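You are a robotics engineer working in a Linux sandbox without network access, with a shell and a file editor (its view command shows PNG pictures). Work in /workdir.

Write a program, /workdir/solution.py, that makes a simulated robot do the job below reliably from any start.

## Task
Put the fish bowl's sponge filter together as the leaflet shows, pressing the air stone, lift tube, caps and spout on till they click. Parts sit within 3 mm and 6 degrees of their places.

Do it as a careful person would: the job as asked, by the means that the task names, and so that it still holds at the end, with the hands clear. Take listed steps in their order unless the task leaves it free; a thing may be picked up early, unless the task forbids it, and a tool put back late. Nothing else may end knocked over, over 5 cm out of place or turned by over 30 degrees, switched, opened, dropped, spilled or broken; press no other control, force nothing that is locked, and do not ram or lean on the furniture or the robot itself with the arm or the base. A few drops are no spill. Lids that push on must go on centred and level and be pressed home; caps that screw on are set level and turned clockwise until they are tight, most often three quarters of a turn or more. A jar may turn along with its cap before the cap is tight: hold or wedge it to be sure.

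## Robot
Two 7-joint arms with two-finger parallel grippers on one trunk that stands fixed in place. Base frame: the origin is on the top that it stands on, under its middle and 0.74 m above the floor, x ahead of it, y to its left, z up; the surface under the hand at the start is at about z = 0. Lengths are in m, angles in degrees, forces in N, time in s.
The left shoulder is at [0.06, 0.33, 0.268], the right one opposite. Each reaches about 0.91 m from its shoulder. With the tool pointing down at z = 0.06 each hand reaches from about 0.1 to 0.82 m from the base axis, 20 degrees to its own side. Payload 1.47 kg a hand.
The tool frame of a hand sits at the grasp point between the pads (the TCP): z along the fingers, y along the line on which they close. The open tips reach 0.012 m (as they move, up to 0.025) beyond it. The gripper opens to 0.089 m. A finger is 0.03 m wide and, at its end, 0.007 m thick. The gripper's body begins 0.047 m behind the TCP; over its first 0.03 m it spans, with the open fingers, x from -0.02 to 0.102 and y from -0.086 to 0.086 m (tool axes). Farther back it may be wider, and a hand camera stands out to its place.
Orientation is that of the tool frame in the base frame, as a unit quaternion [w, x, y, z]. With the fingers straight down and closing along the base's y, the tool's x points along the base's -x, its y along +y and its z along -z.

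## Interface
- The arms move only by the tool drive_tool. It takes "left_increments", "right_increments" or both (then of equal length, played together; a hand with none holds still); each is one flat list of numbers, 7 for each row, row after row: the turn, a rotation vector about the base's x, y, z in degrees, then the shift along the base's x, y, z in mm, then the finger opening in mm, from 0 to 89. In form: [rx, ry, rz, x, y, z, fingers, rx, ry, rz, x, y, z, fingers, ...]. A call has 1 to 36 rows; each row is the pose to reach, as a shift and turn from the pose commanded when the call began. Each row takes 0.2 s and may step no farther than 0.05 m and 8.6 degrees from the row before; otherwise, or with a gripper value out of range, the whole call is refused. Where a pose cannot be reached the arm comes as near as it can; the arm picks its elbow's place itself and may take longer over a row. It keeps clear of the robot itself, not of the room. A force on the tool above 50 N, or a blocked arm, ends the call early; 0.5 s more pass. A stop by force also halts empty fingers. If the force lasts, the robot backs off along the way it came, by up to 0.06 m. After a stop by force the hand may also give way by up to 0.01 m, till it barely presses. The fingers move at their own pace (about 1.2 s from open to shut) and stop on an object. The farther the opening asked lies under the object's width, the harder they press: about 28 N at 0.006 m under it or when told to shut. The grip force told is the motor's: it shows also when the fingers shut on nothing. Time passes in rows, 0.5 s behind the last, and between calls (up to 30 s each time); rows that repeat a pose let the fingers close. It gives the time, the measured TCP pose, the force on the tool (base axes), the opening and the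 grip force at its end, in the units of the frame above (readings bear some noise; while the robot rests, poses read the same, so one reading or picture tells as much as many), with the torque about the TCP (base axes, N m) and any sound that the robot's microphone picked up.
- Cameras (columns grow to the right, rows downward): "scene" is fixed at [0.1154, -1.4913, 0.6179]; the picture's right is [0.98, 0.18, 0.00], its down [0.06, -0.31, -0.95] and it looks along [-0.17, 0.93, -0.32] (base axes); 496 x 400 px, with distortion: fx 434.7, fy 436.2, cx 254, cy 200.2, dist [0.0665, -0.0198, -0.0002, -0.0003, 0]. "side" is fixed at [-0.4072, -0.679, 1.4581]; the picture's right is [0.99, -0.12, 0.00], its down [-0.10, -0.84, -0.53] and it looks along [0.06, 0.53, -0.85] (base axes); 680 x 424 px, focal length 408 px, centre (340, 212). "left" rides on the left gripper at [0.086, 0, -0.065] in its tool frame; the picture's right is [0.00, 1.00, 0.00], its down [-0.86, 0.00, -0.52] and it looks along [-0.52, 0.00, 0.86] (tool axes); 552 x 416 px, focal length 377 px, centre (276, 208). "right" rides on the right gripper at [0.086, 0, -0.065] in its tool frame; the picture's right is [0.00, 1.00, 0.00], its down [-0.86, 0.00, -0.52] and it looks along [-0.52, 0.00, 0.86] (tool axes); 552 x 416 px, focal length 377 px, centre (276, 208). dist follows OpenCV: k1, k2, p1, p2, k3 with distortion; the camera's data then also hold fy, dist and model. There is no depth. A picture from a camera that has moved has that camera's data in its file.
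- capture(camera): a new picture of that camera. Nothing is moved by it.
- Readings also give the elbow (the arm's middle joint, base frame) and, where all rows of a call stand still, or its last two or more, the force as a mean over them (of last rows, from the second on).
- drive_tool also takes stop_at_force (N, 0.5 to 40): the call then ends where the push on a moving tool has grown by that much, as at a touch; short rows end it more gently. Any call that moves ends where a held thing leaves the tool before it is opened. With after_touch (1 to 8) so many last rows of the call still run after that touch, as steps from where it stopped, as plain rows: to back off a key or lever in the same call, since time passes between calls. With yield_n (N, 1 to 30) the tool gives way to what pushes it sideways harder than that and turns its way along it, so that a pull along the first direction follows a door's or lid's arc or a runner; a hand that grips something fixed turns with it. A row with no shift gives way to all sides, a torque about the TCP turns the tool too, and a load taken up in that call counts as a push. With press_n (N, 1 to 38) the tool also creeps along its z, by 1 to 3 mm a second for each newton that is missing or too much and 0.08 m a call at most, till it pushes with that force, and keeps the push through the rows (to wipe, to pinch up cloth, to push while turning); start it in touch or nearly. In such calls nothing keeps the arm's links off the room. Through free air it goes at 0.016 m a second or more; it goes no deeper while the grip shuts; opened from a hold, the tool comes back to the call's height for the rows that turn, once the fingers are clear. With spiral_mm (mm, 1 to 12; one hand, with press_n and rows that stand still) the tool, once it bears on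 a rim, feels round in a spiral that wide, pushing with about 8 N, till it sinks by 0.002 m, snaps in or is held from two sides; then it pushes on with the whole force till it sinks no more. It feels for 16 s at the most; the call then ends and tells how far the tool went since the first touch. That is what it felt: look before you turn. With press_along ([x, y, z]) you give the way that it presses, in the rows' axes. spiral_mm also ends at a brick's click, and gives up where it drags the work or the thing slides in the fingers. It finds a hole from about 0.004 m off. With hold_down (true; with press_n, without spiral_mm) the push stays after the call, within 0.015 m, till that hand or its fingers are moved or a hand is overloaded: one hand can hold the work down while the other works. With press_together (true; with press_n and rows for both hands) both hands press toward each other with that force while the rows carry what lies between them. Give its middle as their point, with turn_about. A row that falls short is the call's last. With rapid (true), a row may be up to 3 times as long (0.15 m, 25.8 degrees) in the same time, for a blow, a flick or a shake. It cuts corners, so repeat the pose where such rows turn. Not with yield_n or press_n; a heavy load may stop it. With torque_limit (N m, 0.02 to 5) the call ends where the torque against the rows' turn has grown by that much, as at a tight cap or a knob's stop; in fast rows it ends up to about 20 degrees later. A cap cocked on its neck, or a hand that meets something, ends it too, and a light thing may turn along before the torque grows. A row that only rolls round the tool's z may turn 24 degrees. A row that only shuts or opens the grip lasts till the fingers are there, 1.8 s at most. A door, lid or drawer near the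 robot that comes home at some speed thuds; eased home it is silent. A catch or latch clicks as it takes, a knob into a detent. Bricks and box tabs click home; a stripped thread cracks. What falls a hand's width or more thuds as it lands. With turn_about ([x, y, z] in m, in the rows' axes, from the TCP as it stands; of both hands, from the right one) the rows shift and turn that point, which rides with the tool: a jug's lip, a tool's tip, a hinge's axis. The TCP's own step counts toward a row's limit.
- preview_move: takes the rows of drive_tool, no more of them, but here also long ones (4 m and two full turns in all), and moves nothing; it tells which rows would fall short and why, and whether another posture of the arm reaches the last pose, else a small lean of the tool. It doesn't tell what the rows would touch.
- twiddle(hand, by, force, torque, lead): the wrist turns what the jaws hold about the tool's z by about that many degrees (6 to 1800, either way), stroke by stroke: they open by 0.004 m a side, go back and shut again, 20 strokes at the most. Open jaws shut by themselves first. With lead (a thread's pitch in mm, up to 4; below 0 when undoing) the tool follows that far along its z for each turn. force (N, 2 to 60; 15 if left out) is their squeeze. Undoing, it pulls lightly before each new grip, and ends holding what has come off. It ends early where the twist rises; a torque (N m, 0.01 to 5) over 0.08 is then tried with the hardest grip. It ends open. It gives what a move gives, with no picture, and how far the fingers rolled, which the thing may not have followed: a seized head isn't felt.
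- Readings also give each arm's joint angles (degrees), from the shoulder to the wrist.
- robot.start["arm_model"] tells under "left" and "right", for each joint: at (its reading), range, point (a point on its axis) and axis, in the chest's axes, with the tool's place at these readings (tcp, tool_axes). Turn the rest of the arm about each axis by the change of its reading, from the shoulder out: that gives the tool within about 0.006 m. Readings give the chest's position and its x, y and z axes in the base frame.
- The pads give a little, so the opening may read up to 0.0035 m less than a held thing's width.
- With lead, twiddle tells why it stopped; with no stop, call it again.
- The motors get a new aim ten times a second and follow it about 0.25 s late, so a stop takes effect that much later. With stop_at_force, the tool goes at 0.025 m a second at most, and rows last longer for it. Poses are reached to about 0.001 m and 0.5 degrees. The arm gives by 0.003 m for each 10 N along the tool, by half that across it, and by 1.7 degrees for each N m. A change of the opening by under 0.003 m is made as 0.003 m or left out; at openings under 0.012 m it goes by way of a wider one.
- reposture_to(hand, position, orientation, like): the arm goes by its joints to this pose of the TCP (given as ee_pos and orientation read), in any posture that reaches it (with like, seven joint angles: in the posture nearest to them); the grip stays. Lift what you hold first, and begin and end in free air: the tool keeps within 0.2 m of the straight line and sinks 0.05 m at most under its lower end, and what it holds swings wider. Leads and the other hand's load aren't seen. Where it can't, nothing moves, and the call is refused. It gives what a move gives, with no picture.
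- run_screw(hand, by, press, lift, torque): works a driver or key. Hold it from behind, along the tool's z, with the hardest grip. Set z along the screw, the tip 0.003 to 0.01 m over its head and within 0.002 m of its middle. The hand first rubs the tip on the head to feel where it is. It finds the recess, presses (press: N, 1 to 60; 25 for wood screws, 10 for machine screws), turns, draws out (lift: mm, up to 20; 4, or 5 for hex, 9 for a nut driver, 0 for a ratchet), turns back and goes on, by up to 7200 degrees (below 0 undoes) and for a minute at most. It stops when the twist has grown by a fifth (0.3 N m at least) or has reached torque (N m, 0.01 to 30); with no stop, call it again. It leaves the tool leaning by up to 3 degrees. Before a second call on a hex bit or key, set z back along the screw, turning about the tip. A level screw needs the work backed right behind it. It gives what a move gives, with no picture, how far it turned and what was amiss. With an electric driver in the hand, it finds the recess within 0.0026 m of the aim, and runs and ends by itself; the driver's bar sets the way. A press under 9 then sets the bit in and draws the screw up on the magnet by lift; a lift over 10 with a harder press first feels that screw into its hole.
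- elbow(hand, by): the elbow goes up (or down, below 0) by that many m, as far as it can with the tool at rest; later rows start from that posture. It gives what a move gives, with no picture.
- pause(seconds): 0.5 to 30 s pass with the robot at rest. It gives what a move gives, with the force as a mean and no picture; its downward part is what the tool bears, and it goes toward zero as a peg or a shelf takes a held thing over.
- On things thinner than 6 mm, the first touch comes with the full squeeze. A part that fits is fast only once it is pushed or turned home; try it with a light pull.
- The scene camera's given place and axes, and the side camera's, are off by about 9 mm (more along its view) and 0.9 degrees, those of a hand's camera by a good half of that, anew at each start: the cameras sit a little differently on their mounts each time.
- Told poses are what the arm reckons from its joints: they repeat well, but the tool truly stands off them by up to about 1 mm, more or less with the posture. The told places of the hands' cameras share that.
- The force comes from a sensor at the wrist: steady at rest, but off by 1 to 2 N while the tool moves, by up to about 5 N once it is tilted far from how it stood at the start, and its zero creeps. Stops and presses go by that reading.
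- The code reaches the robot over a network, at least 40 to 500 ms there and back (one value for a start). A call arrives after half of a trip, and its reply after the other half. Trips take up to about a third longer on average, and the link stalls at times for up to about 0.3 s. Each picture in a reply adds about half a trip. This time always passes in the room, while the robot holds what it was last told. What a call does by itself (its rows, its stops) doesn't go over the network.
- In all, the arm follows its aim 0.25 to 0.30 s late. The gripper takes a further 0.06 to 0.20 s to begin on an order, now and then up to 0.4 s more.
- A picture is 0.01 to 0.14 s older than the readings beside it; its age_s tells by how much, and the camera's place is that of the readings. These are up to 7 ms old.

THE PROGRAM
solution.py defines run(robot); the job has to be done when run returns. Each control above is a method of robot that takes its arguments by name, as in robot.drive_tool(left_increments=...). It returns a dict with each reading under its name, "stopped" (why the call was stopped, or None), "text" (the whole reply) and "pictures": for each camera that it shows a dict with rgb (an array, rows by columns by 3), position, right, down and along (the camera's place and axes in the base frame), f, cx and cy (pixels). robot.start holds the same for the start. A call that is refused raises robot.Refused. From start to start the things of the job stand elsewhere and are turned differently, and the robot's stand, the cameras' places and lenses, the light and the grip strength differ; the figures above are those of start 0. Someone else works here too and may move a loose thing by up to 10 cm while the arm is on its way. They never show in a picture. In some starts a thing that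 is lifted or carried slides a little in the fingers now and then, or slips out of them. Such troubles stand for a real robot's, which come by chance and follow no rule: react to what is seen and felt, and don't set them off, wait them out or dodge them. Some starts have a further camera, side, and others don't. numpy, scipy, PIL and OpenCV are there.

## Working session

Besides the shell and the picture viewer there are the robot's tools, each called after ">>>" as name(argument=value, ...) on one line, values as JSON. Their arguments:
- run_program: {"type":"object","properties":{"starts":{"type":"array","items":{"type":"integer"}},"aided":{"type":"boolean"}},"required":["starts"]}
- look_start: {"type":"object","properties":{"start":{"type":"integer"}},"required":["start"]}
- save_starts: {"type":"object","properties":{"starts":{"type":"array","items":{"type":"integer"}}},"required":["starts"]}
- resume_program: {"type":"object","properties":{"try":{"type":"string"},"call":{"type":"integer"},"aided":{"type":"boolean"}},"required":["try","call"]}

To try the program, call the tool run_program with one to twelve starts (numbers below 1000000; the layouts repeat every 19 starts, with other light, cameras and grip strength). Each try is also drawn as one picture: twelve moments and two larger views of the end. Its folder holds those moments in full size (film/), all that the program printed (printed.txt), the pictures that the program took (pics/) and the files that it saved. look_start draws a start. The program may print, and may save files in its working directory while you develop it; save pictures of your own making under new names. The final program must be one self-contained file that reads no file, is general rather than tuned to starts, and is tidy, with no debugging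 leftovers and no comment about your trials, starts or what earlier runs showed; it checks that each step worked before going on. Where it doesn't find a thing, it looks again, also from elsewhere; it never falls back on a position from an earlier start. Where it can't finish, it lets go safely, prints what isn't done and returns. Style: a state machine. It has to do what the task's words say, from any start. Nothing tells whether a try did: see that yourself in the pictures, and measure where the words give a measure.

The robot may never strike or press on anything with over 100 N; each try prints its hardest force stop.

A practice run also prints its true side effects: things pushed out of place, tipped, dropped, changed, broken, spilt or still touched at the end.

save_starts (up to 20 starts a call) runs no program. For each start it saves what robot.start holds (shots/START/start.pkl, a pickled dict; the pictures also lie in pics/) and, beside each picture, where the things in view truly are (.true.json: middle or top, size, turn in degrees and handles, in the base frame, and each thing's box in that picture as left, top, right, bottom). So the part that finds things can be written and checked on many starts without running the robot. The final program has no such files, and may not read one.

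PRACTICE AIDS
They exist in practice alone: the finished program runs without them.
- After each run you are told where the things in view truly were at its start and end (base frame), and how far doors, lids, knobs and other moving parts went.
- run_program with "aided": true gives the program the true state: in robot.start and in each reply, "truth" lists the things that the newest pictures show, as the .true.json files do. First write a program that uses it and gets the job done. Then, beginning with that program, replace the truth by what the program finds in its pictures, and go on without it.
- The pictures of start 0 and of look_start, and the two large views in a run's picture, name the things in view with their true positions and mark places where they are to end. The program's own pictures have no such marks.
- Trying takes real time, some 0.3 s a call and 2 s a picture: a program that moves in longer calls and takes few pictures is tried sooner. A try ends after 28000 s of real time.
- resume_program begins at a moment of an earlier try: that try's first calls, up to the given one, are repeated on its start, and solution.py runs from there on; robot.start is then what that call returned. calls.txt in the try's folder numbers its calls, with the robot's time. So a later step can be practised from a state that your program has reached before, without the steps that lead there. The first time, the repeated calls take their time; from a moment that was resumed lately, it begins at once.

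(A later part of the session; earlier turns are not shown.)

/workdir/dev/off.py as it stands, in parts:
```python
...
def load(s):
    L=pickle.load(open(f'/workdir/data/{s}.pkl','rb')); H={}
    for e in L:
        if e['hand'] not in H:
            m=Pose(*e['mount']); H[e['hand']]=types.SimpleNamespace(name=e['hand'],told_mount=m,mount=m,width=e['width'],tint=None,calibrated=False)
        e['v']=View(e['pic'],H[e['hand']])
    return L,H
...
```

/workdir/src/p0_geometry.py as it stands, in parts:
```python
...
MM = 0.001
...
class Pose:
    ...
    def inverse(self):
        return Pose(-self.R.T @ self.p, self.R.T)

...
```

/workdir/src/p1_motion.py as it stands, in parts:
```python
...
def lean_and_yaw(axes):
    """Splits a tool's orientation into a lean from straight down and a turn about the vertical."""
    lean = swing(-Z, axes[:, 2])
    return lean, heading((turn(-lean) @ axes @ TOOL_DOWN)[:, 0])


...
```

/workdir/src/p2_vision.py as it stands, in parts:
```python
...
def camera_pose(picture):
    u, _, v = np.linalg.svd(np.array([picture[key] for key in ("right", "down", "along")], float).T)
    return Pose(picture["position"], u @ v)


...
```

```bash
cd /workdir && cut -c1-210 runs/019_start1/log.txt
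```

```text
SURVEY  [t 0 call 0 pic 0 left] 
      reposture
    fit board 1 v [0, 1, 2] sup 0.58 d [0.4, -0.0, 0.0] r [-0.0, -0.0, 0.1]
CALIBRATE  [t 29 call 16 pic 3 right] 
    fit foot 1 v [3, 4, 5, 6] sup 0.77 d [3.1, -1.4, -0.0] r [0.0, -0.0, -0.1]
    fit foot 1 v [7, 8, 9, 10] sup 0.81 d [-0.5, -0.9, -0.0] r [-0.0, 0.0, 0.0]
    fit board 1 v [0, 1, 2] sup 0.93 d [-0.8, -0.2, 0.0] r [-0.0, -0.0, 0.1]
SORT_OUT  [t 86 call 44 pic 11 left] 
    loose [('strain', [0.36, 0.08]), ('strain', [0.42, 0.08]), ('lift t', [0.42, -0.13]), ('coarse', [0.26, 0.21]), ('coarse', [0.34, 0.2]), ('fine s', [0.45, -0.19]), ('fine s', [0.24, -0.27]), ('spout', [0.27
CHOOSE  [t 86 call 44 pic 11 left] 
INSPECT  [t 86 call 44 pic 11 left] air stone
    locate air stone [232.9, 34.5, 7.4] tilt 89 worth 0.88
    fit air stone 1 v [13, 14] sup 0.99 d [-0.3, -0.1, -0.3] r [0.2, 0.1, -0.6]
    hollow 0.75
    hollow -0.03
    fit board 1 v [11, 12, 13, 14] sup 0.66 d [-0.7, -0.6, 0.0] r [-0.0, 0.0, 0.4]
    truth [([234.0, 35.0, 5.0], 90, 62.0)]
PLAN  [t 111 call 57 pic 15 left] air stone
    plan left rest[0.28, -0.22]90 cost 10.3 g2.6 w22+14 lean 5/5 yaw 151/90 fall 0 held [12.0, 0.0, 21.9] cpu 3.2
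PICK  [t 111 call 57 pic 15 left] air stone
    fit air stone 1 v [15] sup 1.00 d [-1.7, 1.2, 0.2] r [0.0, -0.0, 0.7]
      overlap air stone 0.93
      #63 n14 d[0.2, -0.3, -43.4] {'stop_at_force': 3.0} p [222.6, 40.1, 28.3] F [-0.9, 0.3, 0.5] w36.8  
      #66 n3 d[0.0, 0.0, 0.0]  p [221.3, 40.6, 27.7] F [-0.6, 0.2, 0.6] w22.4  
SET_DOWN  [t 133 call 67 pic 16 left] air stone
    fit air stone 1 v [16] sup 1.00 d [3.3, -0.1, -0.9] r [0.0, 2.2, -0.2]
      #73 n26 d[0.3, 0.7, -64.4] {'stop_at_force': 3.0} p [292.3, -202.7, 36.8] F [-0.7, 0.5, 0.7] w22.4  stopped in row 24 (left hand): FORCE tool got
    truth [([293.0, -219.0, 73.0], 90, 65.0)]
INSPECT  [t 152 call 77 pic 17 left] air stone
    locate air stone [290.4, -216.8, 16.1] tilt 90 worth 0.86
    fit air stone 1 v [19, 20] sup 1.00 d [-0.2, 0.0, 0.2] r [-0.1, 1.1, 0.2]
    hollow 1.44
    hollow 0.1
    fit board 1 v [17, 18, 19, 20] sup 0.73 d [-0.8, -0.5, 0.0] r [-0.0, 0.0, -0.3]
    truth [([293.0, -216.0, 14.0], 90, -90.0)]
PLAN  [t 179 call 91 pic 21 left] air stone
    plan left SEAT cost 4.4 g1.3 w10+14 lean 45/45 yaw -0/45 fall 0 held [-6.6, 0.0, 25.7] cpu 0.2
PICK  [t 179 call 91 pic 21 left] air stone
    fit air stone 1 v [21] sup 1.00 d [1.1, 0.2, 0.1] r [-0.0, 0.0, 0.7]
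      overlap air stone 0.88
      #98 n21 d[-0.2, -0.2, -46.7] {'stop_at_force': 3.0} p [304.7, -216.8, 37.6] F [-0.6, 0.2, -0.1] w24.1  stopped in row 20 (left hand): FORCE tool got
      #101 n3 d[0.0, 0.0, 0.0]  p [305.2, -215.9, 38.9] F [-0.7, 0.4, -0.6] w10.0  
ALIGN  [t 202 call 102 pic 22 left] air stone
    fit air stone 1 v [22] sup 0.94 d [-1.6, -0.0, 0.3] r [0.1, 3.2, -0.1]
    fit foot 1 v [22] sup 0.71 d [1.8, 0.3, 1.3] r [-0.0, -0.0, 0.4]
    target [379.6, -24.8, 42.3]
    truth [([379.0, -24.0, 75.0], 1, -122.0)]
INSERT  [t 210 call 107 pic 23 left] air stone
      #108 n6 d[-0.5, 0.0, -10.3] {'stop_at_force': 3.0} p [361.2, -42.5, 77.0] F [0.0, 0.7, 0.6] w10.0  
      #109 n2 d[0.6, -0.1, -0.9]  p [362.1, -42.4, 75.7] F [0.2, 0.5, 0.7] w10.0  
      #110 n2 d[-0.3, -0.2, 0.4]  p [361.2, -42.6, 75.7] F [0.2, 0.3, 0.7] w10.0  
      #111 n11 d[0.0, 0.0, -10.0] {'stop_at_force': 3.0} p [361.5, -42.8, 67.1] F [0.3, 0.4, 0.7] w10.0  stopped in row 11 (left hand): FORCE tool got
      #112 n7 d[0.0, 0.0, -5.0] {'stop_at_force': 3.0} p [361.9, -43.4, 65.1] F [0.5, 0.7, 1.6] w10.0  stopped in row 6 (left hand): FORCE tool got
      #113 n2 d[0.0, 0.1, -1.5]  p [361.7, -43.2, 64.8] F [0.6, 0.2, 3.3] w10.0  
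      #114 n2 d[-0.2, 0.4, -1.5]  p [361.4, -42.7, 64.6] F [0.8, -0.4, 4.9] w10.0  
      #115 n2 d[-0.0, 0.0, -1.5]  p [361.5, -42.8, 64.1] F [0.1, 0.3, 8.7] w10.0  
      #116 n2 d[-0.2, 0.2, -1.5]  p [362.4, -43.1, 63.6] F [0.2, 1.0, 10.8] w10.0  
      #117 n2 d[-0.6, 0.4, -1.5]  p [362.0, -43.4, 63.1] F [0.6, 0.6, 11.8] w10.0  
      #118 n2 d[-0.4, 0.5, -1.5]  p [361.5, -43.3, 61.8] F [0.7, 0.2, 12.6] w10.0  
      #119 n2 d[-0.1, 0.4, -1.5]  p [361.3, -43.2, 60.2] F [1.6, -1.3, 13.2] w10.0  
      #120 n2 d[0.1, 0.1, -1.5]  p [361.3, -43.2, 60.1] F [1.1, -0.6, 15.1] w10.0  
      #121 n2 d[0.1, 0.2, -1.5]  p [361.3, -43.3, 60.0] F [-1.2, 0.4, 17.9] w10.0  
      #122 n2 d[1.7, -2.4, 6.9]  p [362.3, -43.4, 60.9] F [-1.2, 0.9, 7.7] w10.0  
      #123 n2 d[0.6, -0.9, 2.8]  p [362.2, -43.5, 61.4] F [-1.0, 0.2, 3.2] w10.0  
      #124 n2 d[0.1, -0.4, 1.0]  p [362.2, -43.7, 62.0] F [-0.5, 2.2, 0.4] w10.0  
      #125 n2 d[-0.1, 0.3, -0.1]  p [362.2, -43.7, 62.1] F [0.0, 1.0, 0.5] w10.0  
      #126 n3 d[0.0, 0.0, 0.0]  p [362.2, -43.8, 62.0] F [0.5, 0.5, 0.9] w19.2  
      #127 n8 d[0.6, -0.6, 43.0]  p [363.4, -44.3, 105.3] F [0.6, 0.3, 0.5] w19.2  
CHECK  [t 240 call 127 pic 23 left] air stone
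    fit foot 1 v [23] sup 0.83 d [0.5, -0.1, -0.2] r [-0.0, -0.0, 0.2]
    fit air stone 1 v [23] sup 0.94 d [-0.6, -0.1, 1.7] r [0.0, -0.2, -0.0]
      overlap air stone 0.80
    fit air stone 1 v [23] sup 0.67 d [-0.4, 0.1, -1.7] r [0.3, 0.2, -0.0]
      overlap air stone 0.69
    truth [([380.0, -25.0, 54.0], 0, -116.0)]
PUSH  [t 240 call 128 pic 24 left] air stone
      #130 n12 d[16.7, 19.3, 4.3]  p [380.3, -25.4, 109.5] F [-0.4, 0.3, 0.0] w0.0  
      #131 n2 d[-0.2, 0.4, 0.1]  p [380.3, -25.3, 109.4] F [-0.3, 0.2, 0.1] w0.0  
      #132 n2 d[-0.2, 0.3, 0.2]  p [379.8, -24.4, 110.1] F [-0.6, 0.2, 0.3] w0.0  
      #133 n14 d[0.3, -0.6, -24.3] {'stop_at_force': 3.0} p [380.0, -25.1, 89.3] F [-0.3, 0.6, 1.3] w0.0  stopped in row 13 (left hand): FORCE tool got
      #134 n2 d[0.0, 0.1, -1.5]  p [380.1, -25.2, 89.0] F [-0.4, 0.6, 2.7] w0.0  
      #135 n2 d[-0.4, 0.6, -1.5]  p [380.0, -24.9, 88.8] F [-0.3, 0.2, 4.3] w0.0  
      #136 n2 d[-0.4, 0.3, -1.5]  p [380.0, -25.4, 88.7] F [-0.3, 0.7, 7.6] w0.0  
      #137 n2 d[-0.4, 0.7, -1.5]  p [380.0, -25.3, 88.5] F [-0.5, 0.7, 9.3] w0.0  
      #138 n2 d[-0.4, 0.6, -1.5]  p [380.4, -24.5, 88.3] F [-0.2, -0.3, 10.5] w0.0  
      #139 n2 d[-0.5, 0.1, -1.5]  p [380.2, -24.8, 88.1] F [-0.8, 0.5, 13.6] w0.0  
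      #140 n2 d[-0.5, 0.3, -1.5]  p [380.0, -24.9, 88.0] F [-1.7, 1.9, 16.2] w0.0 snap heard: snap
      #141 n2 d[1.8, -1.9, 6.4]  p [379.9, -25.0, 88.4] F [0.2, 0.6, 5.9] w0.0  
      #142 n2 d[0.8, -0.7, 2.2]  p [380.0, -25.0, 88.5] F [-0.4, 1.1, 3.4] w0.0  
      #143 n2 d[0.4, -0.3, 1.2]  p [380.0, -24.9, 88.6] F [0.2, 0.5, 1.0] w0.0  
      #144 n8 d[-0.0, -0.4, 45.0]  p [380.8, -25.3, 134.3] F [-0.1, 0.4, 0.1] w0.0  
      #145 n3 d[0.0, 0.0, 0.0]  p [380.8, -25.3, 133.9] F [-0.1, 0.4, 0.1] w49.7  
CHECK  [t 267 call 145 pic 24 left] air stone
    fit foot 1 v [24] sup 0.96 d [-0.7, -1.0, -1.3] r [-0.0, 0.0, -0.7]
    fit air stone 1 v [24] sup 0.97 d [-0.2, -0.0, 0.5] r [-0.0, 1.6, -0.0]
      overlap air stone 0.87
    fit air stone 1 v [24] sup 0.97 d [-0.5, 0.0, -5.0] r [-0.0, 1.2, -0.0]
      overlap air stone 0.87
    truth [([380.0, -25.0, 52.0], 0, -116.0)]
CHOOSE  [t 267 call 146 pic 25 left] air stone
INSPECT  [t 267 call 146 pic 25 left] lift tube
    locate lift tube [412.7, -131.0, 57.7] tilt 0 worth 0.71
    fit board 1 v [25, 26] sup 0.94 d [-2.5, -0.8, -0.0] r [0.0, -0.0, 0.0]
    truth [([415.0, -130.0, 58.0], 0, -90.0)]
PLAN  [t 280 call 153 pic 27 left] lift tube
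    plan left SEAT cost 0.0 g0.0 w18+14 lean 0/0 yaw 0/-180 fall 0 held [0.0, 0.0, 44.0] cpu 0.1
PICK  [t 280 call 153 pic 27 left] lift tube
    fit lift tube 1 v [27] sup 0.68 d [0.6, 0.2, -0.3] r [-0.0, -0.0, -0.0]
      overlap lift tube 0.74
      #160 n20 d[-0.1, -0.1, -60.3] {'stop_at_force': 3.0} p [413.2, -130.8, 102.0] F [-0.1, 0.9, 0.5] w32.4  
      #163 n3 d[0.0, 0.0, 0.0]  p [413.4, -130.5, 100.9] F [-0.2, 0.5, 0.2] w18.9  
ALIGN  [t 306 call 164 pic 28 left] lift tube
    fit lift tube 1 v [28] sup 0.94 d [-0.9, 0.1, -0.7] r [-0.0, 0.0, -0.0]
    fit foot 2 v [28] sup 0.94 d [-1.9, 0.6, 0.2] r [0.0, -0.0, 0.0]
    target [377.4, -25.3, 33.0]
    truth [([378.0, -26.0, 137.0], 1, 90.0)]
INSERT  [t 317 call 170 pic 29 left] lift tube
      #171 n8 d[-0.1, -0.2, -18.4] {'stop_at_force': 3.0} p [378.4, -25.6, 160.1] F [-0.3, 0.8, 0.1] w18.9  
      #172 n2 d[0.2, 0.3, -0.1]  p [378.5, -25.7, 160.4] F [-0.1, 0.8, 0.2] w18.9  
      #173 n2 d[0.1, 0.4, -0.4]  p [378.6, -24.4, 160.2] F [-0.1, 0.6, 0.2] w18.9  
      #174 n12 d[0.0, 0.0, -10.0] {'stop_at_force': 3.0} p [378.8, -25.0, 152.9] F [0.0, 0.3, -0.3] w18.9  stopped in row 12 (left hand): FORCE tool got
      #175 n2 d[0.0, 0.0, 0.0] {'press_n': 12, 'spiral_mm': 4, 'press_along': [0, 0, -1]} p [377.2, -26.2, 124.0] F [-1.1, 0.4, 7.8] w17.9  the left tool went since the first touch: [-0.0014, -0.0005, -0.0016]
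      #176 n2 d[0.8, -1.1, 3.0]  p [377.4, -26.7, 124.2] F [-1.0, 1.2, 5.3] w17.9  
      #177 n2 d[0.5, -0.6, 2.0]  p [377.8, -26.7, 124.1] F [-1.9, 0.2, 2.4] w17.9  
      #178 n2 d[-0.0, -0.4, 0.9]  p [377.7, -26.5, 125.0] F [-1.1, 0.7, -0.3] w17.9  
      #179 n5 d[0.0, 0.0, -3.5] {'stop_at_force': 3.0} p [377.9, -27.0, 124.7] F [-1.5, 1.2, 0.5] w17.9  stopped in row 4 (left hand): FORCE tool got
      #180 n2 d[-0.2, 0.1, -1.5]  p [377.9, -27.1, 124.4] F [-1.1, 1.1, 2.2] w17.9  
      #181 n2 d[-0.1, 0.1, -1.5]  p [378.0, -27.1, 124.0] F [-1.4, 1.4, 4.4] w17.9  
      #182 n2 d[-0.6, 0.6, -1.5]  p [377.9, -26.9, 123.7] F [-1.9, 1.5, 7.2] w17.9  
      #183 n2 d[-0.7, 0.5, -1.5]  p [377.7, -27.0, 123.6] F [-1.4, 2.1, 9.0] w17.9  
      #184 n2 d[-0.5, 0.7, -1.5]  p [377.5, -26.8, 123.5] F [-1.2, 1.4, 10.3] w17.9  
      #185 n2 d[-0.4, 0.5, -1.5]  p [377.6, -27.0, 123.3] F [-0.8, 1.0, 12.7] w17.9  
      #186 n2 d[-0.4, 0.5, -1.5]  p [379.9, -26.4, 123.0] F [3.6, 1.2, 12.7] w17.9 snap heard: snap
      #187 n2 d[2.1, -1.6, 5.0]  p [380.0, -26.5, 123.3] F [1.3, 1.9, 6.1] w17.9  
      #188 n2 d[0.9, -0.6, 2.4]  p [379.8, -26.4, 123.3] F [2.3, 0.8, 2.9] w17.9  
      #189 n2 d[0.7, -0.3, 1.1]  p [379.6, -26.6, 123.4] F [1.7, 1.8, 2.4] w17.9  
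      #190 n2 d[0.5, -0.1, 0.9]  p [379.6, -26.8, 123.4] F [0.4, 1.0, 0.5] w17.9  
      #191 n3 d[0.0, 0.0, 0.0]  p [379.7, -26.9, 123.4] F [-0.1, 0.6, 0.2] w27.2  
      #192 n10 d[-0.0, -0.8, 60.0]  p [379.3, -27.4, 183.4] F [0.1, 0.8, 0.1] w27.2  
CHECK  [t 368 call 192 pic 29 left] lift tube
    fit foot 2 v [29] sup 0.99 d [-1.0, -0.3, -0.1] r [0.0, -0.0, 0.6]
    fit lift tube 1 v [29] sup 0.95 d [-0.0, -0.3, 0.9] r [0.3, -0.4, -0.0]
      overlap lift tube 0.77
    fit lift tube 1 v [29] sup 0.96 d [0.1, -0.3, -4.8] r [0.3, -0.3, 0.0]
      overlap lift tube 0.76
    fit lift tube 1 v [29] sup 0.75 d [0.2, -0.4, -1.4] r [-0.2, -4.0, 0.0]
      overlap lift tube 0.63
    fit lift tube 1 v [29] sup 0.64 d [0.0, -0.4, -4.7] r [0.3, -0.6, -0.0]
      overlap lift tube 0.60
    fit lift tube 1 v [29] sup 0.67 d [0.1, -0.5, -2.5] r [0.0, -3.6, 0.0]
      overlap lift tube 0.50
    fit lift tube 1 v [29] sup 0.61 d [-0.1, -0.5, 0.6] r [0.4, 0.1, 0.0]
      overlap lift tube 0.45
    truth [([379.0, -25.0, 82.0], 0, 104.0)]
CHOOSE  [t 368 call 193 pic 30 left] lift tube
INSPECT  [t 368 call 193 pic 30 left] strainer tube
    locate strainer tube [353.3, 79.7, 54.9] tilt 0 worth 0.82
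    fit board 1 v [30, 31] sup 0.90 d [2.0, 0.8, -0.0] r [-0.0, -0.0, 0.1]
    truth [([415.0, 80.0, 55.0], 0, -90.0), ([355.0, 80.0, 55.0], 0, -90.0)]
PLAN  [t 376 call 199 pic 32 left] strainer tube
    plan left SEAT cost 0.4 g0.0 w14+14 lean 0/0 yaw 15/91 fall 0 held [0.0, -0.0, 40.4] cpu 0.7
PICK  [t 376 call 199 pic 32 left] strainer tube
    fit strainer tube 1 v [32] sup 0.92 d [1.1, -0.1, -0.2] r [-0.0, -0.0, -0.0]
      overlap strainer tube 0.86
      #205 n20 d[0.4, -0.7, -60.3] {'stop_at_force': 3.0} p [354.4, 79.8, 94.8] F [0.1, 0.8, 0.1] w28.3  
      #206 n3 d[0.0, 0.0, 0.0]  p [354.4, 79.7, 94.9] F [0.2, 0.3, 0.9] w14.0  
ALIGN  [t 394 call 207 pic 33 left] strainer tube
    fit strainer tube 1 v [33] sup 0.84 d [-1.0, -0.1, 1.0] r [0.2, -0.0, 0.0]
    fit foot 3 v [33] sup 0.64 d [0.4, 0.2, 1.4] r [-0.0, -0.0, 0.3]
    target [376.3, 8.6, 16.3]
    truth [([415.0, 80.0, 55.0], 0, -90.0), ([376.0, 10.0, 98.0], 0, -14.0)]
INSERT  [t 401 call 212 pic 34 left] strainer tube
      #213 n7 d[0.4, 0.2, -14.9] {'stop_at_force': 3.0} p [376.5, 7.3, 126.4] F [0.0, 0.7, 0.1] w14.0  
      #214 n2 d[-0.1, 0.4, -0.1]  p [376.3, 8.1, 126.6] F [0.2, 0.8, -0.2] w14.0  
      #215 n2 d[0.1, -0.4, -0.3]  p [376.6, 7.2, 126.4] F [-0.1, 0.7, -0.2] w14.0  
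      #216 n11 d[0.0, 0.0, -10.0] {'stop_at_force': 3.0} p [376.7, 7.4, 119.1] F [-0.4, 1.4, 1.2] w14.0  stopped in row 11 (left hand): FORCE tool got
      #217 n2 d[0.0, 0.0, 0.0] {'press_n': 12, 'spiral_mm': 4, 'press_along': [0, 0, -1]} p [379.1, 7.5, 100.4] F [-0.7, 1.0, 2.6] w14.0  the left tool went since the first touch: [0.0016, 0.0008, -0.018] stopp
      #218 n2 d[0.3, -0.3, 1.1]  p [379.1, 7.1, 100.6] F [-0.7, 2.2, 1.7] w14.0  
      #219 n2 d[0.2, -0.0, 0.8]  p [379.2, 7.3, 101.5] F [-0.2, 1.1, -0.2] w14.0  
      #220 n3 d[0.0, 0.0, -1.2] {'stop_at_force': 3.0} p [379.3, 7.4, 100.6] F [-2.4, 0.5, 0.9] w14.0  
      #221 n2 d[-0.2, -0.2, 0.4]  p [379.1, 7.4, 100.7] F [-1.3, 0.7, 0.9] w14.0  
      #222 n3 d[0.0, 0.0, 0.0]  p [379.5, 7.3, 100.8] F [0.1, 1.0, 0.2] w22.4  
      #223 n10 d[0.1, 0.0, 60.0]  p [379.5, 7.0, 161.2] F [0.1, 0.5, 0.0] w22.4  
CHECK  [t 423 call 223 pic 34 left] strainer tube
    fit foot 3 v [34] sup 0.68 d [0.6, -0.3, -0.2] r [-0.0, 0.0, -0.4]
    fit strainer tube 1 v [34] sup 0.96 d [-0.0, -0.0, -0.6] r [0.7, 0.3, 0.0]
      overlap strainer tube 0.91
    fit strainer tube 1 v [34] sup 0.57 d [-0.0, -0.0, 0.8] r [0.1, 0.4, 0.0]
      overlap strainer tube 0.66
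    fit strainer tube 1 v [34] sup 0.46 d [0.3, -0.0, -0.9] r [0.0, -0.7, -0.0]
      overlap strainer tube 0.55
    fit strainer tube 1 v [34] sup 0.44 d [-0.1, -0.0, -0.4] r [0.6, 1.6, 0.0]
      overlap strainer tube 0.45
    truth [([415.0, 80.0, 55.0], 0, -90.0), ([379.0, 8.0, 61.0], 0, -13.0)]
CHOOSE  [t 423 call 224 pic 35 left] strainer tube
INSPECT  [t 423 call 224 pic 35 left] strainer tube
    locate strainer tube [413.2, 79.4, 55.1] tilt 0 worth 0.83
    fit board 1 v [35, 36] sup 0.73 d [-1.2, -0.4, -0.0] r [-0.0, -0.0, -0.1]
    truth [([415.0, 80.0, 55.0], 0, -90.0), ([379.0, 8.0, 61.0], 0, -13.0)]
PLAN  [t 432 call 230 pic 37 left] strainer tube
    plan left SEAT cost 0.4 g0.0 w14+14 lean 0/0 yaw 15/91 fall 0 held [0.0, -0.0, 40.4] cpu 0.7
PICK  [t 432 call 230 pic 37 left] strainer tube
    fit strainer tube 1 v [37] sup 0.91 d [1.2, -0.2, -0.2] r [-0.0, -0.0, -0.0]
      overlap strainer tube 0.87
      #237 n20 d[-0.5, 0.6, -60.2] {'stop_at_force': 3.0} p [414.3, 79.8, 94.4] F [0.0, 0.6, 0.0] w27.9  
      #240 n3 d[0.0, 0.0, 0.0]  p [414.3, 79.3, 94.4] F [0.0, 0.7, 0.1] w14.0  
ALIGN  [t 456 call 241 pic 38 left] strainer tube
    fit strainer tube 1 v [38] sup 0.82 d [0.6, -0.1, -1.0] r [0.2, -0.4, -0.0]
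    fit foot 4 v [38] sup 0.89 d [-0.4, -0.0, -0.8] r [0.0, -0.0, -0.1]
    target [377.3, -59.7, 15.3]
    truth [([378.0, -59.0, 100.0], 1, -14.0), ([379.0, 8.0, 61.0], 0, -13.0)]
INSERT  [t 464 call 246 pic 39 left] strainer tube
      #247 n6 d[0.1, -0.7, -14.6] {'stop_at_force': 3.0} p [378.0, -59.8, 123.5] F [0.3, 0.6, -0.3] w14.0  
      #248 n2 d[-0.6, 1.0, -0.6]  p [377.5, -58.9, 122.5] F [0.4, 0.7, -0.1] w14.0  
      #249 n2 d[-0.1, 0.1, 0.4]  p [377.4, -57.9, 123.3] F [0.4, 0.8, -0.1] w14.0  
      #250 n11 d[0.0, 0.0, -10.0] {'stop_at_force': 3.0} p [377.1, -58.8, 117.9] F [0.2, 0.6, 0.6] w14.0  stopped in row 9 (left hand): FORCE tool got
      #251 n2 d[0.0, 0.0, 0.0] {'press_n': 12, 'spiral_mm': 4, 'press_along': [0, 0, -1]} p [381.2, -58.8, 99.6] F [0.6, 0.7, 1.7] w14.0  the left tool went since the first touch: [0.0037, 0.0009, -0.0176] stop
      #252 n4 d[0.0, 0.0, -2.7] {'stop_at_force': 3.0} p [380.9, -58.9, 99.7] F [0.5, 0.3, 1.9] w14.0  stopped in row 4 (left hand): FORCE tool got
      #253 n2 d[0.2, -0.4, 0.8]  p [380.9, -58.9, 99.9] F [0.6, 0.4, 1.2] w14.0  
      #254 n3 d[0.0, 0.0, 0.0]  p [380.9, -58.9, 99.9] F [0.4, 0.5, 0.5] w22.7  
      #255 n10 d[1.0, 0.0, 60.0]  p [382.2, -58.9, 160.4] F [0.3, 0.8, 0.0] w22.7  
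CHECK  [t 486 call 255 pic 39 left] strainer tube
    fit foot 4 v [39] sup 0.79 d [0.6, 0.0, -0.1] r [-0.0, -0.0, 0.4]
    fit strainer tube 1 v [39] sup 0.85 d [0.3, 0.1, 0.7] r [0.0, -0.2, -0.0]
      overlap strainer tube 0.87
    fit strainer tube 1 v [39] sup 0.83 d [0.2, -0.2, -4.1] r [0.7, -0.2, -0.0]
      overlap strainer tube 0.87
    fit strainer tube 1 v [39] sup 0.51 d [0.2, -0.3, -2.0] r [-3.9, -0.5, 0.0]
      overlap strainer tube 0.83
    fit strainer tube 1 v [39] sup 0.49 d [0.2, -0.2, -1.2] r [-2.7, -0.6, 0.0]
      overlap strainer tube 0.82
    truth [([380.0, -59.0, 61.0], 0, -13.0), ([379.0, 8.0, 61.0], 0, -12.0)]
CHOOSE  [t 486 call 256 pic 40 left] strainer tube
INSPECT  [t 486 call 256 pic 40 left] coarse sponge
    locate coarse sponge [341.2, 194.9, 22.8] tilt 0 worth 0.88
    fit board 1 v [40, 41] sup 0.95 d [1.1, -0.0, -0.0] r [-0.0, -0.0, 0.0]
    truth [([342.0, 195.0, 25.0], 0, 54.0), ([264.0, 207.0, 25.0], 0, -128.0)]
PLAN  [t 496 call 262 pic 42 left] coarse sponge
    plan left SEAT cost 0.8 g0.0 w45+14 lean 10/10 yaw 90/-104 fall 0 held [1.5, -0.0, 24.6] cpu 1.0
PICK  [t 496 call 262 pic 42 left] coarse sponge
    fit coarse sponge 1 v [42] sup 0.83 d [-0.5, 1.4, -0.5] r [0.0, -0.0, 0.0]
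      overlap coarse sponge 0.94
      #268 n14 d[-0.5, 0.3, -43.6] {'stop_at_force': 3.0} p [340.4, 193.6, 48.2] F [0.0, 1.1, 0.1] w59.2  
      #271 n3 d[0.0, 0.0, 0.0]  p [340.7, 193.4, 49.7] F [-0.6, 1.0, 3.1] w38.7  
      #272 n3 d[0.0, 0.0, 0.0]  p [340.7, 193.4, 48.4] F [0.3, 0.6, -0.1] w58.4  
  TROUBLE the grip on the coarse sponge is 39 mm wide
RECOVER  [t 517 call 273 pic 43 left] coarse sponge
SURVEY  [t 517 call 273 pic 43 left] coarse sponge
SORT_OUT  [t 536 call 285 pic 46 right] coarse sponge
    fit foot 5 v [43, 44, 45] sup 0.85 d [1.9, 1.2, -0.5] r [-0.0, -0.0, -0.1]
    loose [('coarse', [0.26, 0.21]), ('coarse', [0.34, 0.2]), ('fine s', [0.45, -0.19]), ('fine s', [0.24, -0.27]), ('spout', [0.27, 0.1]), ('cap', [0.31, 0.05]), ('cap', [0.27, -0.05])]
CHOOSE  [t 536 call 285 pic 46 right] coarse sponge
INSPECT  [t 536 call 285 pic 46 right] coarse sponge
    locate coarse sponge [261.5, 208.1, 23.3] tilt 1 worth 0.91
    fit board 1 v [46, 47] sup 0.94 d [-0.1, -1.6, -0.0] r [0.0, -0.0, -0.0]
    truth [([340.0, 195.0, 25.0], 0, 54.0), ([264.0, 207.0, 25.0], 0, -128.0)]
PLAN  [t 546 call 291 pic 48 right] coarse sponge
    plan right SEAT cost 0.8 g0.0 w45+14 lean 10/10 yaw 30/-104 fall 0 held [1.5, -0.0, 24.6] cpu 1.1
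PICK  [t 546 call 291 pic 48 right] coarse sponge
      reposture
    fit coarse sponge 1 v [48] sup 0.31 d [3.1, 1.3, 0.2] r [-0.0, -0.0, -0.0]
      overlap coarse sponge 0.00
  TROUBLE the coarse sponge is no longer under the hand
RECOVER  [t 560 call 297 pic 49 right] coarse sponge
SURVEY  [t 560 call 297 pic 49 right] coarse sponge
SORT_OUT  [t 575 call 307 pic 52 right] coarse sponge
    fit foot 5 v [49, 50, 51] sup 0.88 d [-0.3, -0.2, -0.0] r [-0.0, -0.0, 0.1]
    loose [('coarse', [0.3, 0.16]), ('coarse', [0.34, 0.2]), ('fine s', [0.45, -0.19]), ('fine s', [0.24, -0.27]), ('spout', [0.27, 0.1]), ('cap', [0.31, 0.05]), ('cap', [0.27, -0.05])]
CHOOSE  [t 575 call 307 pic 52 right] coarse sponge
INSPECT  [t 575 call 307 pic 52 right] coarse sponge
    locate coarse sponge [294.5, 156.8, 23.3] tilt 1 worth 0.89
    fit board 1 v [52, 53] sup 0.84 d [-0.1, 2.8, -0.0] r [0.0, -0.0, -0.0]
    truth [([340.0, 195.0, 25.0], 0, 54.0), ([297.0, 156.0, 25.0], 0, -121.0)]
PLAN  [t 586 call 313 pic 54 right] coarse sponge
    plan right SEAT cost 0.8 g0.0 w45+14 lean 10/10 yaw -150/-104 fall 0 held [1.5, 0.0, 24.6] cpu 0.8
PICK  [t 586 call 313 pic 54 right] coarse sponge
      reposture
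    fit coarse sponge 1 v [54] sup 0.77 d [-1.2, 0.2, -0.1] r [-0.0, 0.0, 0.0]
      overlap coarse sponge 0.91
      #322 n15 d[-0.2, -0.1, -43.9] {'stop_at_force': 3.0} p [296.1, 158.6, 49.1] F [-0.2, 0.4, -0.3] w58.8  
      #325 n3 d[0.0, 0.0, 0.0]  p [294.8, 158.4, 48.8] F [-0.2, 0.6, 1.2] w39.6  
      #326 n3 d[0.0, 0.0, 0.0]  p [294.7, 158.2, 48.4] F [-0.3, 0.4, -0.6] w58.4  
  TROUBLE the grip on the coarse sponge is 40 mm wide
RECOVER  [t 613 call 327 pic 55 right] coarse sponge
SURVEY  [t 613 call 327 pic 55 right] coarse sponge
SORT_OUT  [t 624 call 336 pic 58 right] coarse sponge
    fit foot 5 v [55, 56, 57] sup 0.79 d [0.2, -0.0, -0.2] r [-0.0, -0.0, -0.0]
    loose [('coarse', [0.3, 0.16]), ('coarse', [0.34, 0.2]), ('fine s', [0.45, -0.19]), ('fine s', [0.24, -0.27]), ('spout', [0.27, 0.1]), ('cap', [0.31, 0.05]), ('cap', [0.27, -0.05])]
CHOOSE  [t 624 call 336 pic 58 right] coarse sponge
INSPECT  [t 624 call 336 pic 58 right] coarse sponge
    locate coarse sponge [293.0, 159.3, 23.7] tilt 1 worth 0.87
    fit board 1 v [58, 59] sup 0.83 d [-0.1, 0.1, 0.0] r [0.0, 0.0, 0.0]
    truth [([340.0, 195.0, 25.0], 0, 54.0), ([295.0, 158.0, 25.0], 0, -121.0)]
PLAN  [t 634 call 342 pic 60 right] coarse sponge
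    plan right SEAT cost 0.8 g0.0 w45+14 lean 10/10 yaw -120/-104 fall 0 held [1.5, -0.0, 24.6] cpu 0.8
PICK  [t 634 call 342 pic 60 right] coarse sponge
    fit coarse sponge 1 v [60] sup 0.79 d [-1.0, -1.0, -0.1] r [-0.0, 0.0, -0.0]
      overlap coarse sponge 0.89
      #348 n14 d[-0.3, 0.2, -43.5] {'stop_at_force': 3.0} p [293.7, 161.1, 49.1] F [-0.1, 0.6, -0.2] w58.4  
      #351 n3 d[0.0, 0.0, 0.0]  p [293.1, 159.7, 49.0] F [-0.1, 0.5, 1.1] w39.6  
      #352 n3 d[0.0, 0.0, 0.0]  p [293.1, 159.7, 49.0] F [-0.2, 0.4, -0.4] w59.2  
  TROUBLE the grip on the coarse sponge is 40 mm wide
GIVE_UP  [t 655 call 353 pic 61 right] coarse sponge
END t 663 calls 355 pics 61 setbacks 4
```

View /workdir/runs/019_start1/film.png

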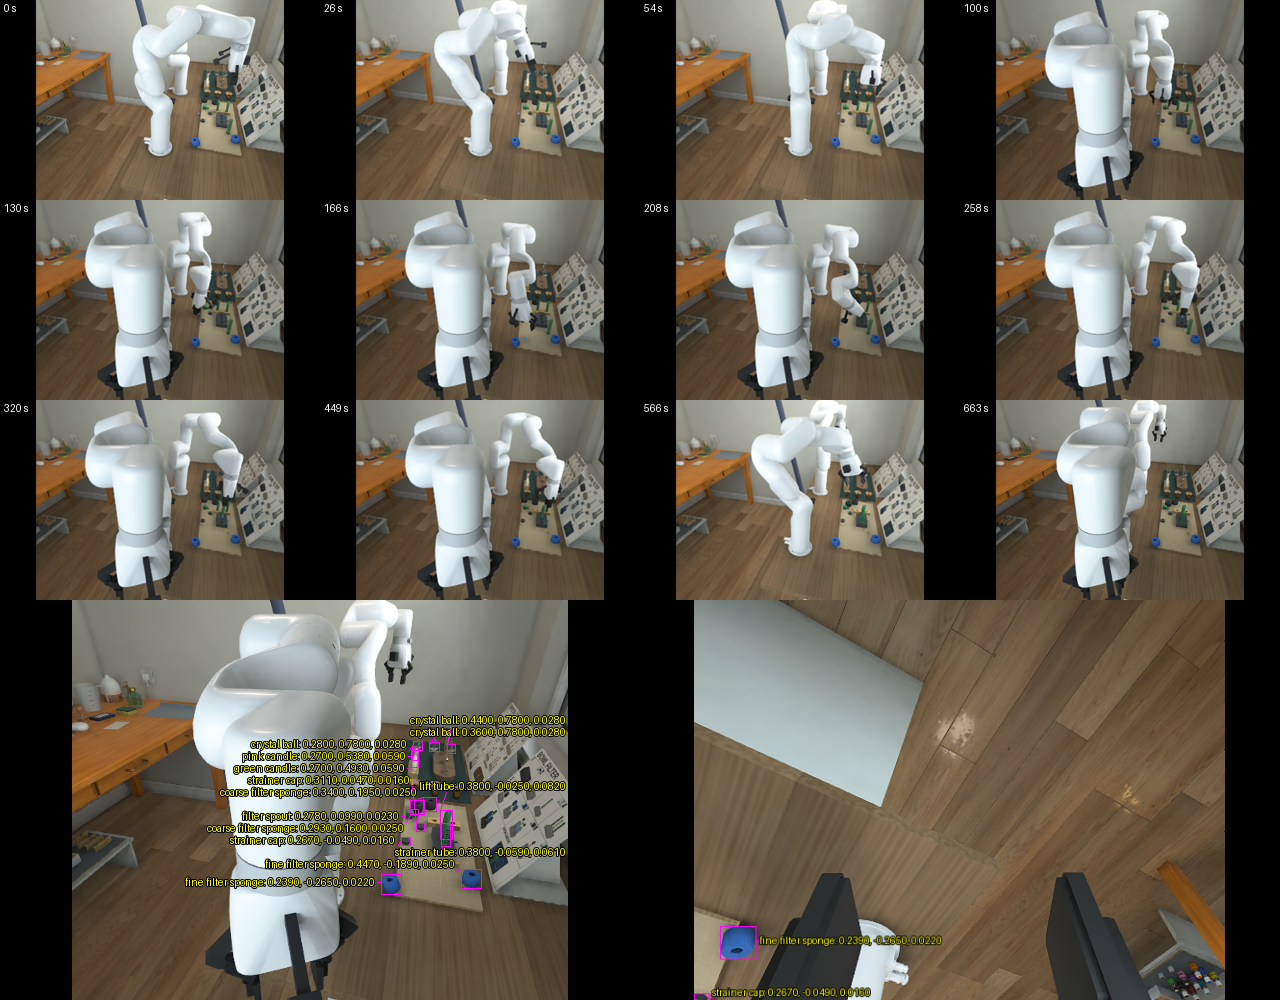

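```bash
cd /workdir && cat dev/mont.py && python3 dev/mont.py pics/a.png 2 1.3 runs/019_start1/ov/028.jpg runs/019_start1/ov/033.jpg runs/019_start1/ov/034.jpg runs/019_start1/ov/038.jpg
```

```text
import sys
from PIL import Image, ImageDraw
# mont.py out cols scale files...
out=sys.argv[1]; cols=int(sys.argv[2]); sc=float(sys.argv[3]); fs=sys.argv[4:]
ims=[Image.open(f).convert('RGB') for f in fs]
ims=[i.resize((int(i.size[0]*sc),int(i.size[1]*sc)),Image.LANCZOS) for i in ims]
W=max(i.size[0] for i in ims);H=max(i.size[1] for i in ims)
M=Image.new('RGB',(W*cols,H*((len(ims)+cols-1)//cols)))
for k,i in enumerate(ims):
    ImageDraw.Draw(i).text((3,3),'/'.join(fs[k].split('/')[-3:]).replace('/pics',''),fill=(255,255,0))
    M.paste(i,((k%cols)*W,(k//cols)*H))
M.save(out)
```

View /workdir/pics/a.png

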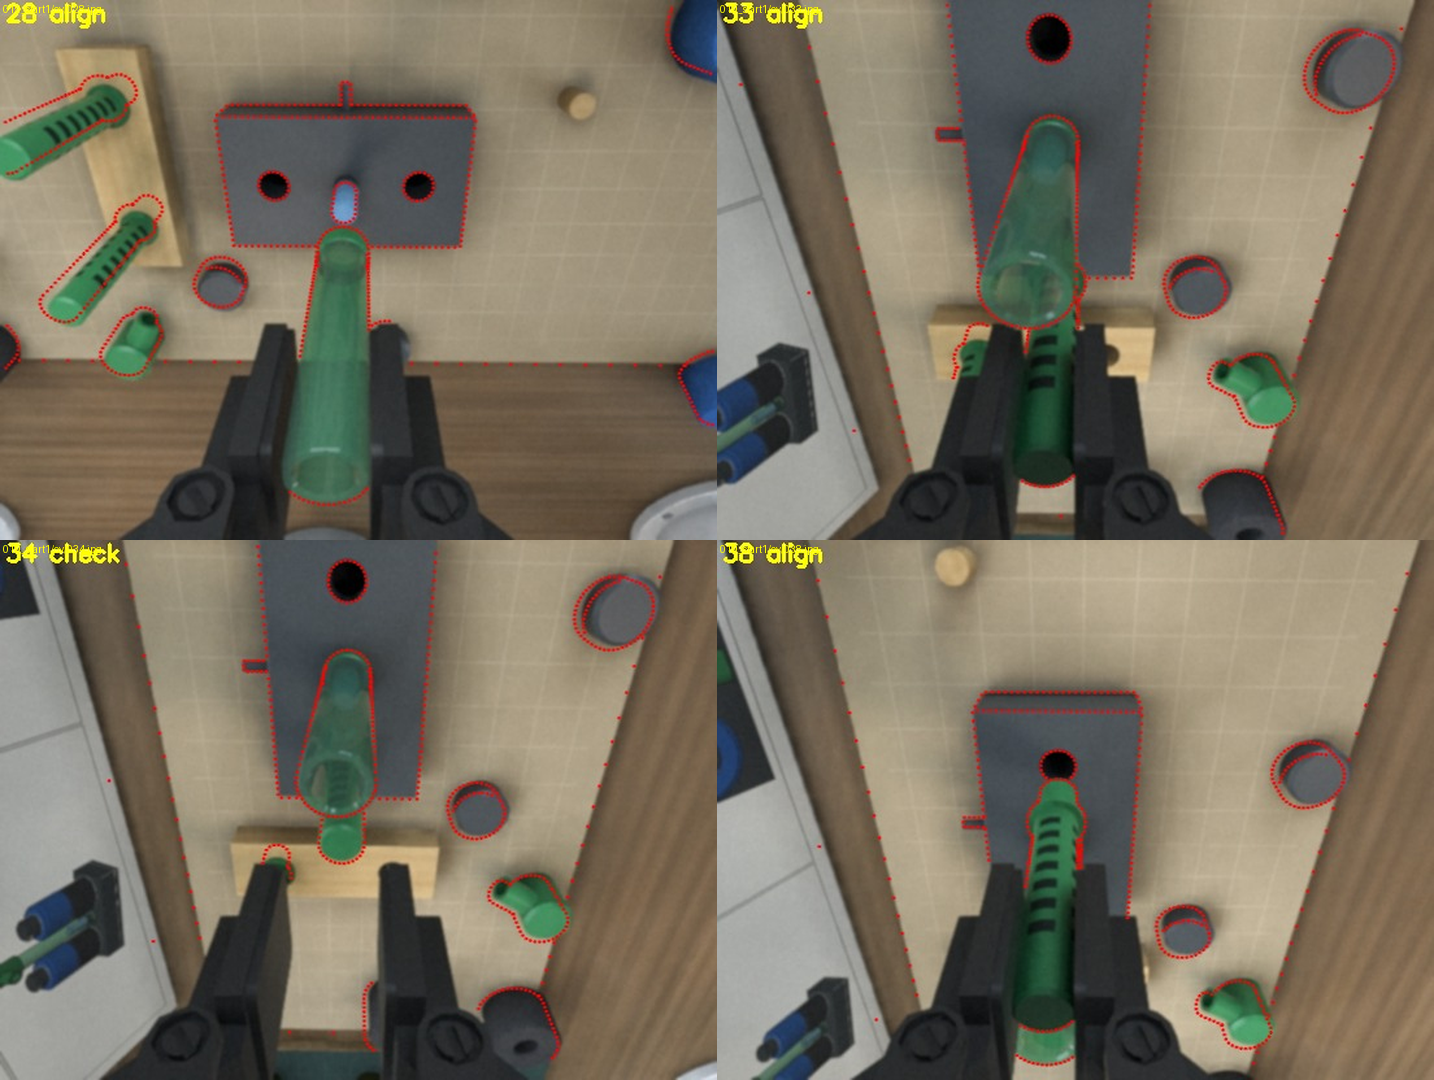

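```bash
cd /workdir && sed -n 238,256p runs/019_start1/calls.txt | cut -c1-260; ls runs/019_start1/pics | sed -n 70,90p; cat runs/019_start1/printed.txt | head -30
```

```text
238 450.4 s drive_tool
239 451.6 s drive_tool
240 453.7 s drive_tool
241 456.5 s drive_tool
242 456.9 s preview_move
243 461.3 s drive_tool
244 461.6 s capture
245 463.1 s drive_tool
246 464.4 s drive_tool
247 466.5 s drive_tool
248 467.7 s drive_tool
249 469.0 s drive_tool
250 471.5 s drive_tool
251 478.0 s drive_tool
252 479.7 s drive_tool
253 480.9 s drive_tool
254 482.8 s drive_tool
255 485.7 s drive_tool
256 486.0 s capture
232_left.png
235_left.json
235_left.png
238_left.json
238_left.png
247_left.json
247_left.png
262_left.json
262_left.png
266_left.json
266_left.png
269_left.json
269_left.png
273_left.json
273_left.png
284_left.json
284_left.png
297_left.json
297_left.png
300_left.json
300_left.png
air stone fitted
lift tube fitted
strainer tube fitted
strainer tube fitted
pick: the grip on the coarse sponge is 39 mm wide
pick: the coarse sponge is no longer under the hand
pick: the grip on the coarse sponge is 40 mm wide
pick: the grip on the coarse sponge is 40 mm wide
not done: coarse sponge, coarse sponge, fine sponge, fine sponge, cap, cap, spout
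```

```bash
cd /workdir && ls runs/019_start1/pics | tr '\n' ' ' | sed 's/_left.json//g; s/[0-9]*_[a-z]*.png//g' | cut -c1-900; echo; cat runs/019_start1/pics/247_left.json | head -c 1200; echo; python3 -c "
import pickle,numpy as np
d=pickle.load(open('runs/019_start1/last.pkl','rb'));print(d)"; cat dev/v5.py | head -60
```

```text
000  000_right.json  000_scene.json  000_side.json  009_right.json  016_right.json  020_right.json  024_right.json  027_right.json  031_right.json  036_right.json  044  047  051  056  060  064  067  072  076  088  101  104  109  114  119  130  156  176  179  184  189  201  229  232  235  238  247  262  266  269  273  284  297  300  303  306  321_right.json  325_right.json  328_right.json  331_right.json  334_right.json  340_right.json  345_right.json  348_right.json  351_right.json  354_right.json  357_right.json  364_right.json  375_right.json  378_right.json  381_right.json  384_right.json  388_right.json  391_right.json  

{"position": [0.3751, -0.0778, 0.2036], "right": [-0.9999, -0.012, 0.0018], "down": [-0.0094, 0.8563, 0.5163], "along": [-0.0078, 0.5163, -0.8564], "f": 377.2, "cx": 276.0, "cy": 208.0, "age_s": 0.024}
{'state': 'give_up', 'calls': 355, 'mounts': [(array([ 0.08484212,  0.00177351, -0.05904024]), array([[-8.61053219e-04, -8.62906702e-01, -5.05362525e-01],
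       [ 9.99998129e-01, -1.61837843e-03,  1.05955222e-03],
       [-1.73216252e-03, -5.05360667e-01,  8.62906482e-01]]), array([0.91370833, 0.89755307, 0.89662001])), (array([ 0.08530688,  0.00712802, -0.0711665 ]), array([[ 0.00134074, -0.86319585, -0.50486744],
       [ 0.9999597 ,  0.00563903, -0.00698579],
       [ 0.00887707, -0.50483772,  0.86316862]]), array([1.01251039, 0.99417933, 1.01368299]))]}
exec(open('/workdir/dev/v2.py').read().split("if __name__")[0])
import collections
ims=[]; E=collections.defaultdict(list)
for s in map(int,sys.argv[1:]) if sys.argv[1:] else STARTS:
    L,H,b=cached(s)
    tags=collections.defaultdict(list)
    for e in L:
        if e['tag'] not in('survey','foot'): tags[e['tag'],e['hand']].append(e)
    for (tag,hn),es in tags.items():
        name=tag.rsplit(' ',1)[0]; kind=NAMES[name]; vs=[e['v'] for e in es][:2]
        c=vs[0].camera@[0,0,.19]; ts=[t for t in es[0]['truth'] if t['name']==name]
        if not ts: continue
        t=min(ts,key=lambda t:norm(level(t['centre']-c)))
        g=min([x for x in b.loose if x.kind is kind],key=lambda x:norm(x.middle-t['centre']))
        t0=time.time(); th,w=locate(kind,g.middle,vs,b.things(g),b.ground,NEAR_RADII,[g]); dt=time.time()-t0
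        e=(tmid(th)-t['centre'])/MM; tl=angle(th.pose.axis,Z); tl2=min(tl,180-tl); tt=min(t['tilt'],180-t['tilt'])
        E[name].append([*e,tl2-tt,w,dt])
        ex=''
        if kind.socket:
            va=[e['v'] for e in es]
            if len(va)>2: fit([th],va,b.things(g),spread_of(.002,10),FINE_RADII)
            ex=[None if x is None else round(x,2) for x in (hollowness(th,va),hollowness(th.flipped(),va))]
            E['h'+name+str(int(tt>60))].append(ex)
        bad=norm(e)>4 or abs(tl2-tt)>4 or w<.65
        if bad: print(s,name,hn[0],len(vs),e.round(1),'tilt %.0f/%d w%.2f'%(tl,t['tilt'],w),ex)
        if bad: ims+=[crop(v,[th],b.things(g),160,text=f'{s} {w:.2f}') for v in (vs*2)[:2]]
for k,v in E.items(): print(k,len(v),*([v] if k[0]=='h' else [np.mean(v,0).round(1),np.std(v,0).round(1)]))
if ims: sheet(ims[:60],10)
```

```bash
cd /workdir && cat > dev/a1.py <<'E'
exec(open('/workdir/dev/off.py').read())
import json
def pic(run,n):
    fs=[f for f in sorted(glob.glob(f'/workdir/runs/{run}/pics/*.json')) if not f.split('/')[-1].startswith('000')]
    d=json.load(open(fs[n])); d['rgb']=np.array(Image.open(fs[n][:-4]+'png').convert('RGB')); d['file']=fs[n]; return d
if __name__=='__main__':
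    told=Pose([0.086,0,-0.065],np.array([[0,1,0],[-.857,0,-.515],[-.515,0,.857]]).T)
    for n in (22,28,33,34,38,39):
        p=pic('019_start1',n); t=camera_pose(p)@told.inverse(); print(n,p['file'][-14:],(t.p/MM).round(1),lean_and_yaw(t.R))
E
python3 dev/a1.py
```

```text
22 /130_left.json [359.2 -42.2  87.6] (array([ 31.97028198, -32.01869587,   0.        ]), 44.85052751529218)
28 /201_left.json [377.6 -26.3 180.3] (array([ 0.17277163,  0.5626123 , -0.        ]), -179.97444351173857)
33 /247_left.json [373.9   8.3 138.7] (array([ 0.08240192,  0.10487726, -0.        ]), 90.68972332399882)
34 /262_left.json [378.2   6.5 161. ] (array([-0.54738659,  0.11647699,  0.        ]), 90.98274555464748)
38 /284_left.json [375.9 -60.5 140.1] (array([ 0.16936145, -0.12653224,  0.        ]), 90.32251364013125)
39 /297_left.json [380.8 -59.5 160.2] (array([ 0.04402111,  1.0016043 , -0.        ]), 90.53016893190726)
```

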